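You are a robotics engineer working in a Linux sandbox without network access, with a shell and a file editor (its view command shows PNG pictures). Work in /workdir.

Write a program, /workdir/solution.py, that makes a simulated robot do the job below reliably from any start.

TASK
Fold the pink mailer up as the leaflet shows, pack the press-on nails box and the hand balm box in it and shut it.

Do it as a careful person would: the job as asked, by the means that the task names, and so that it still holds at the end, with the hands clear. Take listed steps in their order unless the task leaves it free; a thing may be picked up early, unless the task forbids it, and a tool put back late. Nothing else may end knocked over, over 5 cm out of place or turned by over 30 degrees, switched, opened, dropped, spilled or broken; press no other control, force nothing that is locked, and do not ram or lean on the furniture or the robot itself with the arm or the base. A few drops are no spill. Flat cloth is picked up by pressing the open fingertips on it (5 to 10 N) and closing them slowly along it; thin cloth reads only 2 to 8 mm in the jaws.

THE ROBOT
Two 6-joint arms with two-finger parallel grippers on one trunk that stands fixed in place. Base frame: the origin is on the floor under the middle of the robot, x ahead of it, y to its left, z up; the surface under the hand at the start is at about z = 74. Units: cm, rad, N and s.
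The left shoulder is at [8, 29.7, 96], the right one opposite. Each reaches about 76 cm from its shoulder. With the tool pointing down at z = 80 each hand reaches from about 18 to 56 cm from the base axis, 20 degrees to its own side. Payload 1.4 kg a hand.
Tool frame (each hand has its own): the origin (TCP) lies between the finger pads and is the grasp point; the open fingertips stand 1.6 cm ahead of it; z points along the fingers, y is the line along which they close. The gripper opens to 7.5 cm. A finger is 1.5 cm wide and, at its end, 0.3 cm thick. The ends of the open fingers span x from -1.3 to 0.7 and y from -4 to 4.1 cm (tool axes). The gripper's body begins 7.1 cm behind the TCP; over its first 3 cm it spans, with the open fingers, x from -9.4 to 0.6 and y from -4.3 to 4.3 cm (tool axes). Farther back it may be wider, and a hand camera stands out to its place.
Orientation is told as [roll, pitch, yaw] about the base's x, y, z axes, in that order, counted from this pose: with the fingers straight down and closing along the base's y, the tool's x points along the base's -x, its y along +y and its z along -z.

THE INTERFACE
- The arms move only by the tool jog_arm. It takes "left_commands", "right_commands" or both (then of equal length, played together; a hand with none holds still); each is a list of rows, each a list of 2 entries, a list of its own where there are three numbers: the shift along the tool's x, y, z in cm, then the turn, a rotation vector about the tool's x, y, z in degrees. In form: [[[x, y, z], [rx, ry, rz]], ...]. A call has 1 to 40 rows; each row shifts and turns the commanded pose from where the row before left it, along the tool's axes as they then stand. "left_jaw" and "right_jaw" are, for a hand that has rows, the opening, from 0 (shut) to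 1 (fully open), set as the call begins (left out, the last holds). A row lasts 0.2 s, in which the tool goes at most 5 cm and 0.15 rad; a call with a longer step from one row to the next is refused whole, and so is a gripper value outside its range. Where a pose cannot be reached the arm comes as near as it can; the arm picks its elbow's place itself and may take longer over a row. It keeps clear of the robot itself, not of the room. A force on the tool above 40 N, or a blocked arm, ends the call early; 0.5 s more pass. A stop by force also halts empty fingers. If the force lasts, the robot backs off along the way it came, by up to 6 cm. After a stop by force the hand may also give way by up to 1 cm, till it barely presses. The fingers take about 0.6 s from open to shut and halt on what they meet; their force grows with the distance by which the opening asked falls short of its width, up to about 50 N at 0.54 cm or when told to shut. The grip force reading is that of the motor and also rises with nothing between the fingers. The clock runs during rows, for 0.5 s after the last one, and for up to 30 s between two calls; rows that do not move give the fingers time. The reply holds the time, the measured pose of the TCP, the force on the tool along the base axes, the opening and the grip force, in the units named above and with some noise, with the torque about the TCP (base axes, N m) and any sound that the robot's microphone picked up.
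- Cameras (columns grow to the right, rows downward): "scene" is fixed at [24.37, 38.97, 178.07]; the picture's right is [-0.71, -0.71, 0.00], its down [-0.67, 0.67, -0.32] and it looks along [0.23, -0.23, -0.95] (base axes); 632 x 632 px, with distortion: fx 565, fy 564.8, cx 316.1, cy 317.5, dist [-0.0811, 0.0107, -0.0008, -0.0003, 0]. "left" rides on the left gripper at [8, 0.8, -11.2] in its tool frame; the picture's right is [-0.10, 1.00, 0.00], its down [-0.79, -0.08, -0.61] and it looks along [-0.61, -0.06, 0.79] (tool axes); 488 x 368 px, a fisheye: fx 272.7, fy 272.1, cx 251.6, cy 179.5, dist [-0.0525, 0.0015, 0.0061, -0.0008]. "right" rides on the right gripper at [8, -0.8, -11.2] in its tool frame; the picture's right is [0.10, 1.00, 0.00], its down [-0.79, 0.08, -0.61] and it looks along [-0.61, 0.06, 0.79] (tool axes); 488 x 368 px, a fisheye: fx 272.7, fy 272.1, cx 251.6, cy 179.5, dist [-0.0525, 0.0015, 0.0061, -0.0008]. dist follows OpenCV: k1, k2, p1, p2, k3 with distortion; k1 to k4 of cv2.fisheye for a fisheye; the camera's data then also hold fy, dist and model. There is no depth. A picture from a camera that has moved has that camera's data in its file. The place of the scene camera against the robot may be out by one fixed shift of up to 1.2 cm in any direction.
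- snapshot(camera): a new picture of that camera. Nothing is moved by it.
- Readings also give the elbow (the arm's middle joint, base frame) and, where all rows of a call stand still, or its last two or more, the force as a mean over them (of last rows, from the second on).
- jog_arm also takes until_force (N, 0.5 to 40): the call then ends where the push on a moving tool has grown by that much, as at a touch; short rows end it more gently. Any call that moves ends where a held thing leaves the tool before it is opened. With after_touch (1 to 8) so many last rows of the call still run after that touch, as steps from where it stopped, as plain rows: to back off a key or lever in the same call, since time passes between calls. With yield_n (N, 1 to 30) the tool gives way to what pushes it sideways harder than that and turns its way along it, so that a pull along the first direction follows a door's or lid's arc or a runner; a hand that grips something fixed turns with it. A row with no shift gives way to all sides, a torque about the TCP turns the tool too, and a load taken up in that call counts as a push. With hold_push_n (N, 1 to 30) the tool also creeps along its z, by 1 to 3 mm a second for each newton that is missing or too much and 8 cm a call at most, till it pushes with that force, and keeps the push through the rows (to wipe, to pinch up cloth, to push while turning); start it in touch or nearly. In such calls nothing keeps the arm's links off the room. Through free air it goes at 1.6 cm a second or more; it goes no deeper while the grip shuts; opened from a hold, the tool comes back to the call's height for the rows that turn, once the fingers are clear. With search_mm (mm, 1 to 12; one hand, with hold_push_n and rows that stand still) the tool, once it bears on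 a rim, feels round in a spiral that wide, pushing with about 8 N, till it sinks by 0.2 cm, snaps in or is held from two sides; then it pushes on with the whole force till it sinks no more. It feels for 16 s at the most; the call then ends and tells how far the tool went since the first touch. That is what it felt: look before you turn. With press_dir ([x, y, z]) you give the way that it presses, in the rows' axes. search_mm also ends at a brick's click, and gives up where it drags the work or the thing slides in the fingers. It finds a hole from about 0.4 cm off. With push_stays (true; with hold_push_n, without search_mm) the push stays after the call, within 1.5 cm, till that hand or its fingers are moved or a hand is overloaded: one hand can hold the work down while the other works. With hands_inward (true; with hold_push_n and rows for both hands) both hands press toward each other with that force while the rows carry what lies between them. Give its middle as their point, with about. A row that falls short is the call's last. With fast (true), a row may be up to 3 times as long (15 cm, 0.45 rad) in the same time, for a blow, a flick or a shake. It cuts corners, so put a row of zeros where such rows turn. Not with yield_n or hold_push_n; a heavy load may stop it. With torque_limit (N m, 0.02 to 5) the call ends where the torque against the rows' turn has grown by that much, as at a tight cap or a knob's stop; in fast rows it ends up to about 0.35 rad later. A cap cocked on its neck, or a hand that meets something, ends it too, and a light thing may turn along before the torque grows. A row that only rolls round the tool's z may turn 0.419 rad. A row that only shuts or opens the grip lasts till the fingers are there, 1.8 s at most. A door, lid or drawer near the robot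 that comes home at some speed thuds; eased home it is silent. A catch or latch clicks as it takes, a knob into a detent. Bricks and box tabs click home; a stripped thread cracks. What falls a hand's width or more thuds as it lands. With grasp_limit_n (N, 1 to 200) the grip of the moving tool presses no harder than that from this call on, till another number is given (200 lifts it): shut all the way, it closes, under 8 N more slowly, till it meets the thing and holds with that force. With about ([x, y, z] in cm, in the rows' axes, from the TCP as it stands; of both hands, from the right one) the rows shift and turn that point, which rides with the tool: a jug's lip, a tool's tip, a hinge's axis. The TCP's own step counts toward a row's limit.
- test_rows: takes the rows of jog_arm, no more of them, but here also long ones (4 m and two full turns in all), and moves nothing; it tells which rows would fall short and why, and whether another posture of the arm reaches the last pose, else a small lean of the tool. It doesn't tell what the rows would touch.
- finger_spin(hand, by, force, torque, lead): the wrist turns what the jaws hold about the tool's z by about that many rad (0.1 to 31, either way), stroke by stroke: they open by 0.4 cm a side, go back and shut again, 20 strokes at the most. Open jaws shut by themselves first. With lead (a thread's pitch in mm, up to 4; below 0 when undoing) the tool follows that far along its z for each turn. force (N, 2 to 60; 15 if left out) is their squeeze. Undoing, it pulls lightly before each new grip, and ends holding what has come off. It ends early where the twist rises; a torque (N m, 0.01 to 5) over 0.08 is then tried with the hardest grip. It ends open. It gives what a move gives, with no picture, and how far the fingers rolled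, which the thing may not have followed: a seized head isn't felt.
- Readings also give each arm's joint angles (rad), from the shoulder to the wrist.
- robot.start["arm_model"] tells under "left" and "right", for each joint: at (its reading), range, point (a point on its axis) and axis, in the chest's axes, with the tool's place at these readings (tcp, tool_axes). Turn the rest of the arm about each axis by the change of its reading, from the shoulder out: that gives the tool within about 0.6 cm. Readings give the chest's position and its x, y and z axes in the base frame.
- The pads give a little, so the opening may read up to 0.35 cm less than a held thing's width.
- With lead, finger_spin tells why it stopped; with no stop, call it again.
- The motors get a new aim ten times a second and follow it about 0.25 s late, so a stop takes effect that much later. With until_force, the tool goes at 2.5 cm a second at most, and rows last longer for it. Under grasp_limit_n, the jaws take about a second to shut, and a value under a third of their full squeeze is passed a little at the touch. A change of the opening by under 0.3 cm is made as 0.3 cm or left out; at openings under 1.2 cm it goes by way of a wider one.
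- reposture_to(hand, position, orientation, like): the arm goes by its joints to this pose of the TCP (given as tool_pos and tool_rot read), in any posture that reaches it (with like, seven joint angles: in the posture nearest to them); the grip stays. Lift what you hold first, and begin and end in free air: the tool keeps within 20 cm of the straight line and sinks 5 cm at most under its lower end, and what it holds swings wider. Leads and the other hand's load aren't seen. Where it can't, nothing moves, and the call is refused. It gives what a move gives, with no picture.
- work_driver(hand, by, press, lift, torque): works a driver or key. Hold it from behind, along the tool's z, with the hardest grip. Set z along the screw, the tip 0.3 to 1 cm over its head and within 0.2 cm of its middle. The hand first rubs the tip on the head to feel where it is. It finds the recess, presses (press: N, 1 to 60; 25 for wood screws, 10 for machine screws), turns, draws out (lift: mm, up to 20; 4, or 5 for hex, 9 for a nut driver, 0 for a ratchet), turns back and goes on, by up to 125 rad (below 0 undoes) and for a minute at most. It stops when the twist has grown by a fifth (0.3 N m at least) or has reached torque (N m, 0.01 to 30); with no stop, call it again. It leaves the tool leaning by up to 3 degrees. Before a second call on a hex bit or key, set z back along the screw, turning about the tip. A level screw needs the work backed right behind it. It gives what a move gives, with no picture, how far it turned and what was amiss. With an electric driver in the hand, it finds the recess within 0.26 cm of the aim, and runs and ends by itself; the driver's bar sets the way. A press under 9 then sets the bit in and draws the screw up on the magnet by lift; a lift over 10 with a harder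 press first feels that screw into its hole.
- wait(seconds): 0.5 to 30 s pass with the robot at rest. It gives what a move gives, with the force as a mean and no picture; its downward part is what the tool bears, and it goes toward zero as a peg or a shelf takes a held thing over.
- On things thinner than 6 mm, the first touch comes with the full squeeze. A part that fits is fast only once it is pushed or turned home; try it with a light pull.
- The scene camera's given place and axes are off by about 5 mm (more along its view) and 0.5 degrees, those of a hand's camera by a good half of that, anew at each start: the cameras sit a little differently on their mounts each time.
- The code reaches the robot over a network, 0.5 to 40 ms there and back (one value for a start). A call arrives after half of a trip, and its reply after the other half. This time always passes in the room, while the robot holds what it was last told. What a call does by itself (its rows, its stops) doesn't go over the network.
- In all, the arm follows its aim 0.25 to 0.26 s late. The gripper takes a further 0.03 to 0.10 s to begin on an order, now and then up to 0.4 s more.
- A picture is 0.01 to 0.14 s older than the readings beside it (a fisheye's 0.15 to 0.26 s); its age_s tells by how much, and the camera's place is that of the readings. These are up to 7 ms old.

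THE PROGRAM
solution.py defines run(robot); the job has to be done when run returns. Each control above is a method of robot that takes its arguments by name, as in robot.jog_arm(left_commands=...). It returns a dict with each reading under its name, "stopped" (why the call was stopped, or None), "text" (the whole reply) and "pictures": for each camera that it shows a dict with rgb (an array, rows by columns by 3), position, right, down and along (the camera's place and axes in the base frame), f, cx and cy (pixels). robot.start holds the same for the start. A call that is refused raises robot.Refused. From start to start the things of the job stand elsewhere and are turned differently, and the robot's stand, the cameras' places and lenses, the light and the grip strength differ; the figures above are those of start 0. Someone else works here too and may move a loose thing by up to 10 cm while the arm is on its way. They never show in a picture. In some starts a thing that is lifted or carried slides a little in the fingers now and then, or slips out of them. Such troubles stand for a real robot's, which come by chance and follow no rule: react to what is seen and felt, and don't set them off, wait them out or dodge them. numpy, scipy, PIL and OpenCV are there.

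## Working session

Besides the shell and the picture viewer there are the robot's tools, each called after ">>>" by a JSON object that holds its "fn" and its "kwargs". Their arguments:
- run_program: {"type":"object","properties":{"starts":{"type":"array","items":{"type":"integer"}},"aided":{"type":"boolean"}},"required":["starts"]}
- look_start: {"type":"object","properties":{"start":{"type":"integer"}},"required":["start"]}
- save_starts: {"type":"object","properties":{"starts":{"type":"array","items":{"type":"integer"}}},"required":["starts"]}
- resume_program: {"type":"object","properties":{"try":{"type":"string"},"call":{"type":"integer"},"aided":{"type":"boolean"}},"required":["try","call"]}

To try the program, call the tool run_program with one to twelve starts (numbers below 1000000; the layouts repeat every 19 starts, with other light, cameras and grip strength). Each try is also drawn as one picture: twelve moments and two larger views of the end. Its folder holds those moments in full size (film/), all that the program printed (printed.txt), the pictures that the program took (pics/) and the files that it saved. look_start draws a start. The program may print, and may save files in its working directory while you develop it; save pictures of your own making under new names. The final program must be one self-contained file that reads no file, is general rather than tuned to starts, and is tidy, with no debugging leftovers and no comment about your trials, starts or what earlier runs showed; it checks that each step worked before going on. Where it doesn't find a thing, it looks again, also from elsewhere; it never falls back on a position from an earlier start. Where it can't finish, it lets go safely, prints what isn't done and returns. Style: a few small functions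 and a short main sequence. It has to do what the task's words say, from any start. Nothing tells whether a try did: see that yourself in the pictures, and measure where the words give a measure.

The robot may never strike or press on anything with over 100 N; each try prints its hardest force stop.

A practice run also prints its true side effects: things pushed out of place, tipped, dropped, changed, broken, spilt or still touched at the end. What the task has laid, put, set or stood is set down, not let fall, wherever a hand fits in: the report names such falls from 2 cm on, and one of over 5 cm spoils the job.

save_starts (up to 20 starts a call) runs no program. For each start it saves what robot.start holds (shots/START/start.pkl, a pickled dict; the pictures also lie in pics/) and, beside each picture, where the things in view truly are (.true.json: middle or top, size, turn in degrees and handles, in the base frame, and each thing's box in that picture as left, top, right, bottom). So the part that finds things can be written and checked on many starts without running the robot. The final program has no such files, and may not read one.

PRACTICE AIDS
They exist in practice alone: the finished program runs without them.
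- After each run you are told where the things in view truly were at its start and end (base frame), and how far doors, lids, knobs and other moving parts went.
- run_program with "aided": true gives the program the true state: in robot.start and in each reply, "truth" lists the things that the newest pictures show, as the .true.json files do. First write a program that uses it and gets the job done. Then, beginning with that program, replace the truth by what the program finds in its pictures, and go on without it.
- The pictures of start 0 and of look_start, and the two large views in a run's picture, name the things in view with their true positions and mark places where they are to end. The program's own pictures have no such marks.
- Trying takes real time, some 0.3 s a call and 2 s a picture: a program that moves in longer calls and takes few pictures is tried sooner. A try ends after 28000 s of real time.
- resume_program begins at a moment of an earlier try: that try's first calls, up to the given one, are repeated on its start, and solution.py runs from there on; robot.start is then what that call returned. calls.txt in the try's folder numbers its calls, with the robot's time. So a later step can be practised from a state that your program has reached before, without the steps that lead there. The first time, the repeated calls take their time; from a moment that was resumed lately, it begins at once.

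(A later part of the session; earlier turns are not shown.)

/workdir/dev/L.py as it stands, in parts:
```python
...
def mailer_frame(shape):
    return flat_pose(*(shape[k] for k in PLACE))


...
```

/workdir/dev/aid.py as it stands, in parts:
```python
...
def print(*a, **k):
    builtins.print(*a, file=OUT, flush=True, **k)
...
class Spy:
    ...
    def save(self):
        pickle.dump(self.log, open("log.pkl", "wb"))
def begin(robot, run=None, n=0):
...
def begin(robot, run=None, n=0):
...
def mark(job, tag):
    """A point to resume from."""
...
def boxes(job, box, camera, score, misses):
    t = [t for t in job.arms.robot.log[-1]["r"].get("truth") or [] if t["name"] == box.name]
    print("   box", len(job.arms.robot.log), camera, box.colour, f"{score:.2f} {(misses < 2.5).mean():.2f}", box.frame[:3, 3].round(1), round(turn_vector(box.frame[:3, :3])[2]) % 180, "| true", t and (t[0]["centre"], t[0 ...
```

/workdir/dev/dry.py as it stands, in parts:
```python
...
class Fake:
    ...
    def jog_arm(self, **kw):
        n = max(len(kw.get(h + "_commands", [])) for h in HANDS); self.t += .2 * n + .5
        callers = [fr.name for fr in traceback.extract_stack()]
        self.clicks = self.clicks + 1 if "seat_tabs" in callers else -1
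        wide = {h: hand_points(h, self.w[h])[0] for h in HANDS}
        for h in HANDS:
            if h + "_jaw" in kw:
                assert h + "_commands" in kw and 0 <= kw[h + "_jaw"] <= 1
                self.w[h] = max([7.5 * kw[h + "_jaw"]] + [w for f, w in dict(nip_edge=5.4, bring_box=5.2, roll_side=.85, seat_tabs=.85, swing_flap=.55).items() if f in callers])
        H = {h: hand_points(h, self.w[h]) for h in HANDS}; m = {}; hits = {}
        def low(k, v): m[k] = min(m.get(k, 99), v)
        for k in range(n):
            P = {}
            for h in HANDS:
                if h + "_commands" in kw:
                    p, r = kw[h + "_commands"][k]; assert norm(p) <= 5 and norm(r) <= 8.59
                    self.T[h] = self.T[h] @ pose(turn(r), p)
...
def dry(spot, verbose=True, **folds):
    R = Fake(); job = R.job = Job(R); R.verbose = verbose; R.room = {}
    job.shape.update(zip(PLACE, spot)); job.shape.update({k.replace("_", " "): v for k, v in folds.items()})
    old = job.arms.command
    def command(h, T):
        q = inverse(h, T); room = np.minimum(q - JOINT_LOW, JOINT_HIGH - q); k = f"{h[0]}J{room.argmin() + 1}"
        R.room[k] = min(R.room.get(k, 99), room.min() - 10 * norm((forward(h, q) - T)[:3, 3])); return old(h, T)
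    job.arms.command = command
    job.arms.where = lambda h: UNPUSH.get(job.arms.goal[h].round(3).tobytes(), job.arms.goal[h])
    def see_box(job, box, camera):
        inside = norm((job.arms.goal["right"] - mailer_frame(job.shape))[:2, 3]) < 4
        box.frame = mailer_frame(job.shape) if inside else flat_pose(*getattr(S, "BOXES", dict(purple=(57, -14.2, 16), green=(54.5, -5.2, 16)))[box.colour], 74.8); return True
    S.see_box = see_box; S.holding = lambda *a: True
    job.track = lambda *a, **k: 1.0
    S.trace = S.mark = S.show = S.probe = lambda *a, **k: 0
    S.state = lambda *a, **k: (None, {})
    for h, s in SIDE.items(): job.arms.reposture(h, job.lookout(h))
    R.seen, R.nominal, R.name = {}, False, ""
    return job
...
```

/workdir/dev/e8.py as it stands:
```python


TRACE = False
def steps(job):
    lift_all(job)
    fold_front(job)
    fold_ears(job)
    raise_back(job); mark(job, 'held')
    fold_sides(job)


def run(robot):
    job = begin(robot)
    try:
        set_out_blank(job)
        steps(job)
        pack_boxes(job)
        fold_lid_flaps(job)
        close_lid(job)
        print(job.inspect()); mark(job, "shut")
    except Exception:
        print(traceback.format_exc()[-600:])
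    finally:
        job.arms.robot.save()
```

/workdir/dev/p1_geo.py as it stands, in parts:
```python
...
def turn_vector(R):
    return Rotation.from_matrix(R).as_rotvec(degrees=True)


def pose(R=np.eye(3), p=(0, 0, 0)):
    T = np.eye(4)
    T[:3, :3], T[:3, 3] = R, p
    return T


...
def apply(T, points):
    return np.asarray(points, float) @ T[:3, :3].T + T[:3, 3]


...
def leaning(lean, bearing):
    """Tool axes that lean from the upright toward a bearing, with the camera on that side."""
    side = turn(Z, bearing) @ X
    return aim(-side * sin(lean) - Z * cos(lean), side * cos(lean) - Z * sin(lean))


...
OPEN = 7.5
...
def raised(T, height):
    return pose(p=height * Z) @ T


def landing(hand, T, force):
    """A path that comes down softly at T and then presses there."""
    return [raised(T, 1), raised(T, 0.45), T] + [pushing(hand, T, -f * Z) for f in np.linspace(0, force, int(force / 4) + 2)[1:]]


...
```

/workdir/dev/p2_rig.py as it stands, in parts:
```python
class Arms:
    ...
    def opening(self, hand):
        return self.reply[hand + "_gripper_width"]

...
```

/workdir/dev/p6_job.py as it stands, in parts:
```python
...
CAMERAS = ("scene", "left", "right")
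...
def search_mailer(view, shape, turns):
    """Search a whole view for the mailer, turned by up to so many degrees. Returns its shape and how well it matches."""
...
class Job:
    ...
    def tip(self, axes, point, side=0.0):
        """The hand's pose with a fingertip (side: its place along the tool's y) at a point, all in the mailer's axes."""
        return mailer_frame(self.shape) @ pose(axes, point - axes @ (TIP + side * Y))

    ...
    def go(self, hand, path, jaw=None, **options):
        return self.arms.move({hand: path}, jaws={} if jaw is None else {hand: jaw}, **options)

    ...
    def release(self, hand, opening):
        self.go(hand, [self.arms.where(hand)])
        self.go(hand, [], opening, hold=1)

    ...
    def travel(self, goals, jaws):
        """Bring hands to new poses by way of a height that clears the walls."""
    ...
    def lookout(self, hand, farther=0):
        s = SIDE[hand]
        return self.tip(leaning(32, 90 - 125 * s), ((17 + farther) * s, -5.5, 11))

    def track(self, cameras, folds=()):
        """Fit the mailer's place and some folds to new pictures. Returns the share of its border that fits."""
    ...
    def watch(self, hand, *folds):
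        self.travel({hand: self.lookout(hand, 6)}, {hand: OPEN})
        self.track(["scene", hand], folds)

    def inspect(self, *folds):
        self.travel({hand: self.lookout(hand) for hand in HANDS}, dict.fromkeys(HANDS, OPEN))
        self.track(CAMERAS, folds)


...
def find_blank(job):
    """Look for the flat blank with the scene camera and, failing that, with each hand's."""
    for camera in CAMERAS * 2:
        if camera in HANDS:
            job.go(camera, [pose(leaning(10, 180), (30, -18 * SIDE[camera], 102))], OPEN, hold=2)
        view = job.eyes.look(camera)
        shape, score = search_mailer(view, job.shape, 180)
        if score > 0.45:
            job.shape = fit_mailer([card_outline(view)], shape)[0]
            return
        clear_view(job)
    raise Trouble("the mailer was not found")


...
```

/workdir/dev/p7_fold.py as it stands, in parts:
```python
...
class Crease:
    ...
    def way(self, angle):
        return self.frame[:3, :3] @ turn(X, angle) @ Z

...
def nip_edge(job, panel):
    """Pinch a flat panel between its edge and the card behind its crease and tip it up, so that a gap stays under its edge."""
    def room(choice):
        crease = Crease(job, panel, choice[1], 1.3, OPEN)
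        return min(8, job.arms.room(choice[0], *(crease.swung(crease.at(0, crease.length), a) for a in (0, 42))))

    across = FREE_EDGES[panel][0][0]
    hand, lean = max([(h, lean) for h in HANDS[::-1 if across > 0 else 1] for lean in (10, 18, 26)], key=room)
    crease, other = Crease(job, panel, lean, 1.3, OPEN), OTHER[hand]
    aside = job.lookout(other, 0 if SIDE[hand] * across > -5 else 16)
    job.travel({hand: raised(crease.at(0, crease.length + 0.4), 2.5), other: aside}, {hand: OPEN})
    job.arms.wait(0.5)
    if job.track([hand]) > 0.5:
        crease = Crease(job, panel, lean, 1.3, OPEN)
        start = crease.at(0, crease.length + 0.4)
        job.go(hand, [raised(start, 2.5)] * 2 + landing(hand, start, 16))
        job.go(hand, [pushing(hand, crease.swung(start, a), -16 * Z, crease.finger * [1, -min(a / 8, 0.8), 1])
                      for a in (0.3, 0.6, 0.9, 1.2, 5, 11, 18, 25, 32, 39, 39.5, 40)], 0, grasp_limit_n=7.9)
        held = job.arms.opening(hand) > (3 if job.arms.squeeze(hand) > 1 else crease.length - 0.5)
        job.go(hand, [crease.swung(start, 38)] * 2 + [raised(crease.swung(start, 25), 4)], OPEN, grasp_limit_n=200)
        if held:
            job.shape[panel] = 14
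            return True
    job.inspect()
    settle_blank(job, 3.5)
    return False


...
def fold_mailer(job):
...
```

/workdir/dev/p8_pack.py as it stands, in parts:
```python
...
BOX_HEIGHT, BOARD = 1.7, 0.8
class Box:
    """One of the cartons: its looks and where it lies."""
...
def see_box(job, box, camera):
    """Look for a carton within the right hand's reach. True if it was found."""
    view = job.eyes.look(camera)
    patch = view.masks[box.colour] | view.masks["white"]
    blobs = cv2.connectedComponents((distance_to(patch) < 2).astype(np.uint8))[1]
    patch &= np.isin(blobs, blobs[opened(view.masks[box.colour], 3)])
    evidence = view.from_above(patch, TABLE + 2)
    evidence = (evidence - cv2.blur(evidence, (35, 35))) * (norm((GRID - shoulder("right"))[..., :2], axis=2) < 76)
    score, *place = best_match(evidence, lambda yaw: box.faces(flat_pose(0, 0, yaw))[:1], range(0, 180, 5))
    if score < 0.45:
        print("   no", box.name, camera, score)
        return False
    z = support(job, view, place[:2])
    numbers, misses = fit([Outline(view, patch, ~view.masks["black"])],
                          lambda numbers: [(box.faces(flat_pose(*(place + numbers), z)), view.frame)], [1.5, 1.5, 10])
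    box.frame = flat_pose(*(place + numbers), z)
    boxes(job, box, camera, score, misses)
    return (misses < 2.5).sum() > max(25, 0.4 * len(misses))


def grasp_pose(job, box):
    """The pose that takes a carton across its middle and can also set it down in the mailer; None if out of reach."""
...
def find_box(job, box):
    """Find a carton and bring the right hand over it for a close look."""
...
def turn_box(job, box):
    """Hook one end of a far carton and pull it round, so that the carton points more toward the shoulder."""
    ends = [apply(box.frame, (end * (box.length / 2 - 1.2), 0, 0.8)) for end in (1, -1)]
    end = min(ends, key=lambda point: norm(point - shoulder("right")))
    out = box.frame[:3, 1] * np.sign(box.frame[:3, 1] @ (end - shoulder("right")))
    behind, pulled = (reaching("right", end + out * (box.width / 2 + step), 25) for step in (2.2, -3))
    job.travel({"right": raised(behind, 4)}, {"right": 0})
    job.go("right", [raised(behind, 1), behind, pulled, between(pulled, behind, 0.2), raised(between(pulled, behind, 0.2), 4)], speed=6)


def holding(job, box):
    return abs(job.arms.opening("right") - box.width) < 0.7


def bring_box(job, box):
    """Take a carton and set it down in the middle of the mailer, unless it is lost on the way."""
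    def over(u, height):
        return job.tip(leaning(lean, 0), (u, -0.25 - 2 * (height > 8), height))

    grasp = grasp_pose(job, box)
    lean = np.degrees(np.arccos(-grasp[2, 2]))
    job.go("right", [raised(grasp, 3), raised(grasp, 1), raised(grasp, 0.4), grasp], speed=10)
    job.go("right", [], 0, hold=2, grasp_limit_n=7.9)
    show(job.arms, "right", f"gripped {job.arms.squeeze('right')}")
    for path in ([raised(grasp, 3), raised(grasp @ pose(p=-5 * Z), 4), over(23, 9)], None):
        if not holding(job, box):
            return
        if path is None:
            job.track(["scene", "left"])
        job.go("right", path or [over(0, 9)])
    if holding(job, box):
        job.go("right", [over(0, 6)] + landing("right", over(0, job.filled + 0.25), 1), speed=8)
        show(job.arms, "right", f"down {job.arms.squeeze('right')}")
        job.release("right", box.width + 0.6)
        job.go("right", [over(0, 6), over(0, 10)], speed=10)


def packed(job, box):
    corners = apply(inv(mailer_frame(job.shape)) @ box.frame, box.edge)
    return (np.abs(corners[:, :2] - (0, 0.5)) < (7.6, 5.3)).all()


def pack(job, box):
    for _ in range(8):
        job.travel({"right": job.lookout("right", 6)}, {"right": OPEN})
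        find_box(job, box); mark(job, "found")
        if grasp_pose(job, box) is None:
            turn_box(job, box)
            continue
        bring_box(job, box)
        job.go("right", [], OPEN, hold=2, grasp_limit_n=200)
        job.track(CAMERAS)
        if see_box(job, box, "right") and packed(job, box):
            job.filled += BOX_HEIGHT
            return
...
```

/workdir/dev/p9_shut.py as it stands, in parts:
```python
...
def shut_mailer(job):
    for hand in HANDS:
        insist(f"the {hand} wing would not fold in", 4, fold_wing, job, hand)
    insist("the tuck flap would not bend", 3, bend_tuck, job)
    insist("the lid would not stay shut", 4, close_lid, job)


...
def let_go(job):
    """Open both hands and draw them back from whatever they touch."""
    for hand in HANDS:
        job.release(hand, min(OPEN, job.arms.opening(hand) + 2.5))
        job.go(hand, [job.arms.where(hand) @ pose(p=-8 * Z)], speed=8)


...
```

```bash
cd /workdir/dev && python3 - <<'EOF'
import re
s=open('p8_pack.py').read()
s=s.replace('''        print("   no", box.name, camera, score)\n''','')
s=s.replace('''    boxes(job, box, camera, score, misses)\n''','')
s=s.replace("for step in (2.2, -3))","for step in (2.2, -4.5))")
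a=s.index("def holding(job, box):")
s=s[:a]+'''def bring_box(job, box):
    """Take a carton and set it down in the middle of the mailer, unless it is lost on the way."""
    def over(u, height):
        return job.tip(leaning(lean, 0), (u, -0.25 - 2 * (height > 8), height))

    def held():
        return abs(job.arms.opening("right") - box.width) < 0.7

    grasp = grasp_pose(job, box)
    lean = np.degrees(np.arccos(-grasp[2, 2]))
    job.go("right", [raised(grasp, 3), raised(grasp, 1), raised(grasp, 0.4), grasp], speed=10)
    job.go("right", [], 0, hold=2, grasp_limit_n=7.9)
    if held():
        job.go("right", [raised(grasp, 3), raised(grasp @ pose(p=-5 * Z), 4), over(23, 9)])
        job.track(["scene", "left"])
    if held():
        job.go("right", [over(0, 9)])
    if held():
        job.go("right", [over(0, 6)] + landing("right", over(0, job.filled + 0.25), 1), speed=8)
        job.release("right", box.width + 0.6)
        job.go("right", [over(0, 6), over(0, 10)], speed=10)
    job.go("right", [], OPEN, hold=2, grasp_limit_n=200)


def packed(job, box):
    corners = apply(inv(mailer_frame(job.shape)) @ box.frame, box.edge)
    return (np.abs(corners[:, :2] - (0, 0.5)) < (7.6, 5.3)).all()


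def pack(job, box):
    """One attempt to get a carton into the mailer. True if it is then seen to lie there."""
    job.travel({"right": job.lookout("right", 6)}, {"right": OPEN})
    find_box(job, box)
    if grasp_pose(job, box) is None:
        turn_box(job, box)
        return False
    bring_box(job, box)
    job.track(CAMERAS)
    return see_box(job, box, "right") and packed(job, box)


def pack_boxes(job):
    job.watch("left")
    for box in (Box("press-on nails box", "purple", 9.5, 5.2), Box("hand balm box", "green", 10.0, 4.0)):
        insist(f"the {box.name} would not go in", 12, pack, job, box)
        job.filled += BOX_HEIGHT
    job.inspect()
'''
open('p8_pack.py','w').write(s)
s=open('p7_fold.py').read()
s=s.replace("job.track([hand]) > 0.5","job.track([hand]) > 0.35")
open('p7_fold.py','w').write(s)
s=open('p6_job.py').read()
s=s.replace("shape, score = search_mailer(view, job.shape, 180)","shape, score = search_mailer(view, {**job.shape, \"yaw\": -90}, 180)")
open('p6_job.py','w').write(s)

s=open('aid.py').read()
s+='''
_insist = insist
def insist(problem, tries, step, *arguments):
    def logged(*a):
        ok = step(*a)
        mark(a[0], ("ok " if ok else "FAIL ") + step.__name__ + " " + " ".join(getattr(x, "colour", str(x) if isinstance(x, str) else "") for x in a[1:]))
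        return ok
    return _insist(problem, tries, logged, *arguments)
_see_box = see_box
def see_box(job, box, camera):
    ok = _see_box(job, box, camera)
    t = [t for t in job.arms.robot.log[-1]["r"].get("truth") or [] if t["name"] == box.name]
    if not ok or t and (norm(box.frame[:2, 3] - t[0]["centre"][:2]) > 1.3) or not t:
        print("   box", len(job.arms.robot.log), camera, box.colour, ok, box.frame is not None and (box.frame[:3, 3].round(1), round(turn_vector(box.frame[:3, :3])[2]) % 180), "| true", t and (t[0]["centre"], t[0]["yaw"] % 180, t[0]["tilt"]))
    return ok
main = run
def play(robot, steps, *resume):
    job = begin(robot, *resume)
    try:
        steps(job)
        print("DONE")
    except Trouble as e:
        print("TROUBLE", e); let_go(job)
    except Exception:
        print(traceback.format_exc()[-900:])
    finally:
        job.arms.robot.save()
'''
open('aid.py','w').write(s)
open('e8.py','w').write('''

def steps(job):
    fold_mailer(job)
    pack_boxes(job)
    shut_mailer(job)


def run(robot):
    play(robot, steps)
''')
s=open('dry.py').read()
s=s.replace("swing_flap=.55).items()","swing_flap=.55).items()")
s=s.replace("    job.track = lambda *a, **k: 1.0\n","""    def track(cameras, folds=()):
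        for f in folds:
            if f == "back" and job.shape[f] > 77: job.shape[f] = 84
        return 1.0
    job.track = track
    S.set_out_blank = S.settle_blank = lambda *a: 0
""")
s=s.replace("; S.holding = lambda *a: True","")
s=s.replace("bring_box=5.2,","bring_box=4.6,")
open('dry.py','w').write(s)
EOF
./mk.sh e8.py && time python3 chk.py 2>&1 | cut -c1-220
```

```text
#269 stands:2>inspect:1>travel:7(1) hands=1.7a
#293 fold_front_ear:2>swing_flap:16>travel:8(1) lJ6=8.9b
#295 fold_front_ear:2>swing_flap:16>travel:9(1) lJ6=8.9b
#300 swing_flap:18>sweep:5(1) L>left front ear:fing=0.9b0
#314 fold_front_ear:2>swing_flap:22(1) L>left front ear:fing=0.5b3
#499 fold_back_ear:5>fold_over:11(2) hands=2.1b
#567 raise_back:16>swing_held:4(1) L>lid:body=0.1d10 L>tuck:body=-0.0d10
#692 logged:1>carry:7(1) R>lid:fing=2.8b4 R>right wing:fing=2.4b4 R>lid:body=2.8b4 R>right wing:body=2.3b4
#693 logged:1>carry:8(1) R>right front ear:fing=0.4a0 R>lid:fing=2.8b0 R>lid:body=2.8b0 R>right wing:fing=2.4b0 R>right wing:body=2.3b0
#764 roll_side:14>press_on:1(1) L>left inner:fing=2.8d1 L>left inner:body=0.0d1
#781 roll_side:20>pinch:1(1) L>left front ear:fing=1.5a3
#783 fold_side:8>seat_tabs:5(1) L>left front ear:fing=1.5a1
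#786 fold_side:8>seat_tabs:7(1) L>left front ear:fing=1.5a0
#790 fold_side:8>seat_tabs:9(1) L>left front ear:fing=1.5a0
#791 fold_side:11>release:1(1) L>left rim:fing=0.2d0
#811 logged:1>carry:7(2) L>left rim:fing=0.3d4
#812 logged:1>carry:8(2) L>left outer:fing=2.2d0 L>left rim:fing=0.3d0 L>left inner:fing=0.4d0 L>left front ear:fing=0.8d0
#813 carry:10>watch:1>travel:8(2) L>left rim:fing=0.2d0
#851 fold_side:4>fold_over:11(2) L>left rim:fing=0.2d7
#883 roll_side:14>press_on:1(2) L>left rim:fing=0.2d2 R>right inner:fing=2.8d1 R>right inner:body=0.4d0
#894 roll_side:16>press_on:1(2) L>left rim:fing=0.2d1
#900 roll_side:20>pinch:1(2) R>right front ear:fing=1.7b3
#902 fold_side:8>seat_tabs:5(2) R>right front ear:fing=1.7b1
#905 fold_side:8>seat_tabs:7(2) R>right front ear:fing=1.7b0
#912 fold_side:8>seat_tabs:9(2) R>right front ear:fing=1.7b0
#913 fold_side:11>release:1(2) L>left rim:fing=0.2d0 R>right rim:fing=0.2d0
#934 logged:1>carry:7(3) R>right rim:fing=0.3d5 R>front:fing=-0.0c4
#935 logged:1>carry:8(3) R>right outer:fing=0.3d0 R>right rim:fing=0.3d0 R>right inner:fing=1.5d0 R>right front ear:fing=0.9d0
#937 carry:10>watch:1>travel:8(3) R>right rim:fing=0.2d1
#940 fold_mailer:14>release:1(1) R>right rim:fing=0.2d0
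#1015 bring_box:19>release:2(1) R>front:fing=-0.1d1 R>lid:fing=4.1d1
#1021 pack:7>bring_box:20(1) R>lid:fing=4.1d0
#1120 fold_wing:2>swing_flap:17(1) L>left wing:fing=0.9d1
#1132 fold_wing:2>swing_flap:19(1) L>tuck:fing=1.2d2 L>left wing:fing=2.4d2
#1138 fold_wing:2>swing_flap:22(1) lJ6=10.5a
#1180 swing_flap:18>sweep:5(4) R>right wing:fing=1.6d0
#1189 fold_wing:2>swing_flap:19(2) R>tuck:fing=1.3d2 R>right wing:fing=2.4d2 R>right wing:body=0.0d2
#1258 logged:1>bend_tuck:12(1) R>right wing:fing=0.3d14
#1264 logged:1>bend_tuck:15(1) R>right wing:fing=-0.1d0
#1312 logged:1>close_lid:9(1) L>tuck:fing=0.5d2 L>tuck:body=2.1d2
#1314 logged:1>close_lid:11(1) L>lid:fing=4.6d0 L>tuck:fing=2.5d1 L>tuck:body=2.2d1 L>tuck:motor=-0.0d1
#1323 logged:1>close_lid:14(1) L>right wing:fing=0.7d1
#1340 logged:1>close_lid:16(1) L>right wing:fing=0.7d0 L>tuck:body=0.2d1 L>tuck:fing=2.1d3
time 489
real	1m50.442s
user	1m50.237s
sys	0m0.180s
```

```bash
cd /workdir/dev && grep -n -A16 "^def fold_front(" old/v60/p7_fold.py; grep -n -A32 "^def bend_tuck\|^def fold_lid_flaps" old/v60/p9_shut.py | head -70
```

```text
210:def fold_front(job):
211-    pin(job, "right", leaning(37, 0), (7.7, 5, CARD), 19)
212-    fold_over(job, "left", Crease(job, "front", (-2.8, -11.4), -X, 30, 8, OPEN), 4.5, 160)
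213-    job.shape.update({h + " front ear": -35 for h in HANDS})
214-    print(job.inspect("front", "left front ear", "right front ear")); mark(job, "front")
215-
216-
217-def fold_ears(job):
218-    for hand in HANDS:
219-        hold_front(job, OTHER[hand], 6.2, 3)
220-        swing_flap(job, hand, hand + " front ear", (3.35, 3.35), 32, -110, 1)
221-        job.release(OTHER[hand], 3)
222-        print(job.inspect(hand + " front ear")); mark(job, "ear")
223-    for hand, s in SIDE.items():
224-        pin(job, OTHER[hand], *((leaning(28, -30), (5.5, 7, CARD)) if hand == "left" else (leaning(12, -100), (-6, 15, CARD))), 9)
225-        fold_over(job, hand, Crease(job, hand + " back ear", (14.15 * s, 8.5), -Y, 15, 35, 4), 1, 175)
226-        print(job.inspect()); mark(job, "back ear")
5:def bend_tuck(job):
6-    """Take the tuck flap from the right and twist it over, leaning the lid back to spare the wrist."""
7-    def at(angle):
8-        axes = aim((-cos(22), -sin(22), 0), -Y)
9-        lid = np.interp(angle, (30, 102), (job.shape["lid"], -25))
10-        return panel_frames({**job.shape, "lid": lid, "tuck": angle})["tuck"] @ pose(axes, (5.2, 2.6, 0) - axes @ TIP)
11-
12-    job.travel({"right": at(0) @ pose(p=-10 * Z)}, {"right": 6})
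13-    job.go("right", [at(0)])
14-    job.go("right", [], 0, hold=3)
15-    state(job.arms, f"gripped {job.arms.opening('right')}", ("right",))
16-    job.go("right", [at(angle) for angle in range(0, 103, 17)])
17-    job.arms.wait(3.5)
18-    state(job.arms, f"twisted", ("right",))
19-    job.go("right", [at(angle) for angle in (80, 65, 50)])
20-    job.go("right", [at(50), at(50), at(50) @ pose(p=-10 * Z)], 3)
21-    job.shape["tuck"] = 52
22-
23-
24:def fold_lid_flaps(job):
25-    for hand in HANDS:
26-        hold_front(job, OTHER[hand], 2.5, 12)
27-        swing_flap(job, hand, hand + " wing", (1.5, 2.6), 56, -50, 3.5)
28-        if hand == "right":
29-            bend_tuck(job)
30-        job.release(OTHER[hand], 3)
31-        print(job.inspect("lid", "tuck", hand + " wing")); mark(job, "wing")
32-
33-
34-def close_lid(job):
35-    """Lower a forked hand over tuck and lid until the tuck is bent under, swing both down and press the lid home."""
36-    def fork(v, z, pitch, press=3, side=0.0):
37-        return pushing("left", job.tip(turn(X, pitch) @ leaning(15, 180), (0, v, z), side), -press * Z, TIP + side * Y)
38-
39-    job.go("right", [job.lookout("right", 6)])
40-    job.go("left", [raised(job.arms.where("left"), 12), fork(6.5, 23, 0, 0), fork(6.5, 20.5, 0, 0)], 6)
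41-    job.go("left", [fork(6.5, 19.3, 0, 0), fork(2.2, 12.7, -10)], speed=6)
42-    trace(job, "left", TIP)
43-    job.go("left", [fork(1.6, 10.3, -20)], 5.2, speed=6)
44-    trace(job, "left", TIP)
45-    for station in ((0.5, 9.9, -11), (-0.2, 8.7, -2), (-0.9, 7.6, 11), (-1.9, 6.05, 25)):
46-        job.go("left", [fork(*station)], 4.4, speed=6)
47-        trace(job, "left", TIP, f"{station}")
48-    radius = norm(apply(inv(mailer_frame(job.shape)) @ job.arms.where("left"), TIP + 2.2 * Y) - (0, HALF_DEPTH, 6))
49-    for lid, pitch, gap, press in ((76, 15, 5.2, 3), (80, 5, 6.2, 3), (91, -4, 6.2, 4), (91, -4, 6.2, 9)):
50-        job.go("left", [fork(HALF_DEPTH - radius * sin(lid), 6.1 + radius * cos(lid), pitch, press, gap / 2)], gap, speed=6)
51-        trace(job, "left", TIP + gap / 2 * Y, f"{lid} {radius}")
52-    job.arms.wait(3.5)
53-    job.shape.update(lid=90, tuck=90)
54-    job.go("left", [job.arms.where("left"), raised(job.arms.where("left"), 10)], speed=6)
```

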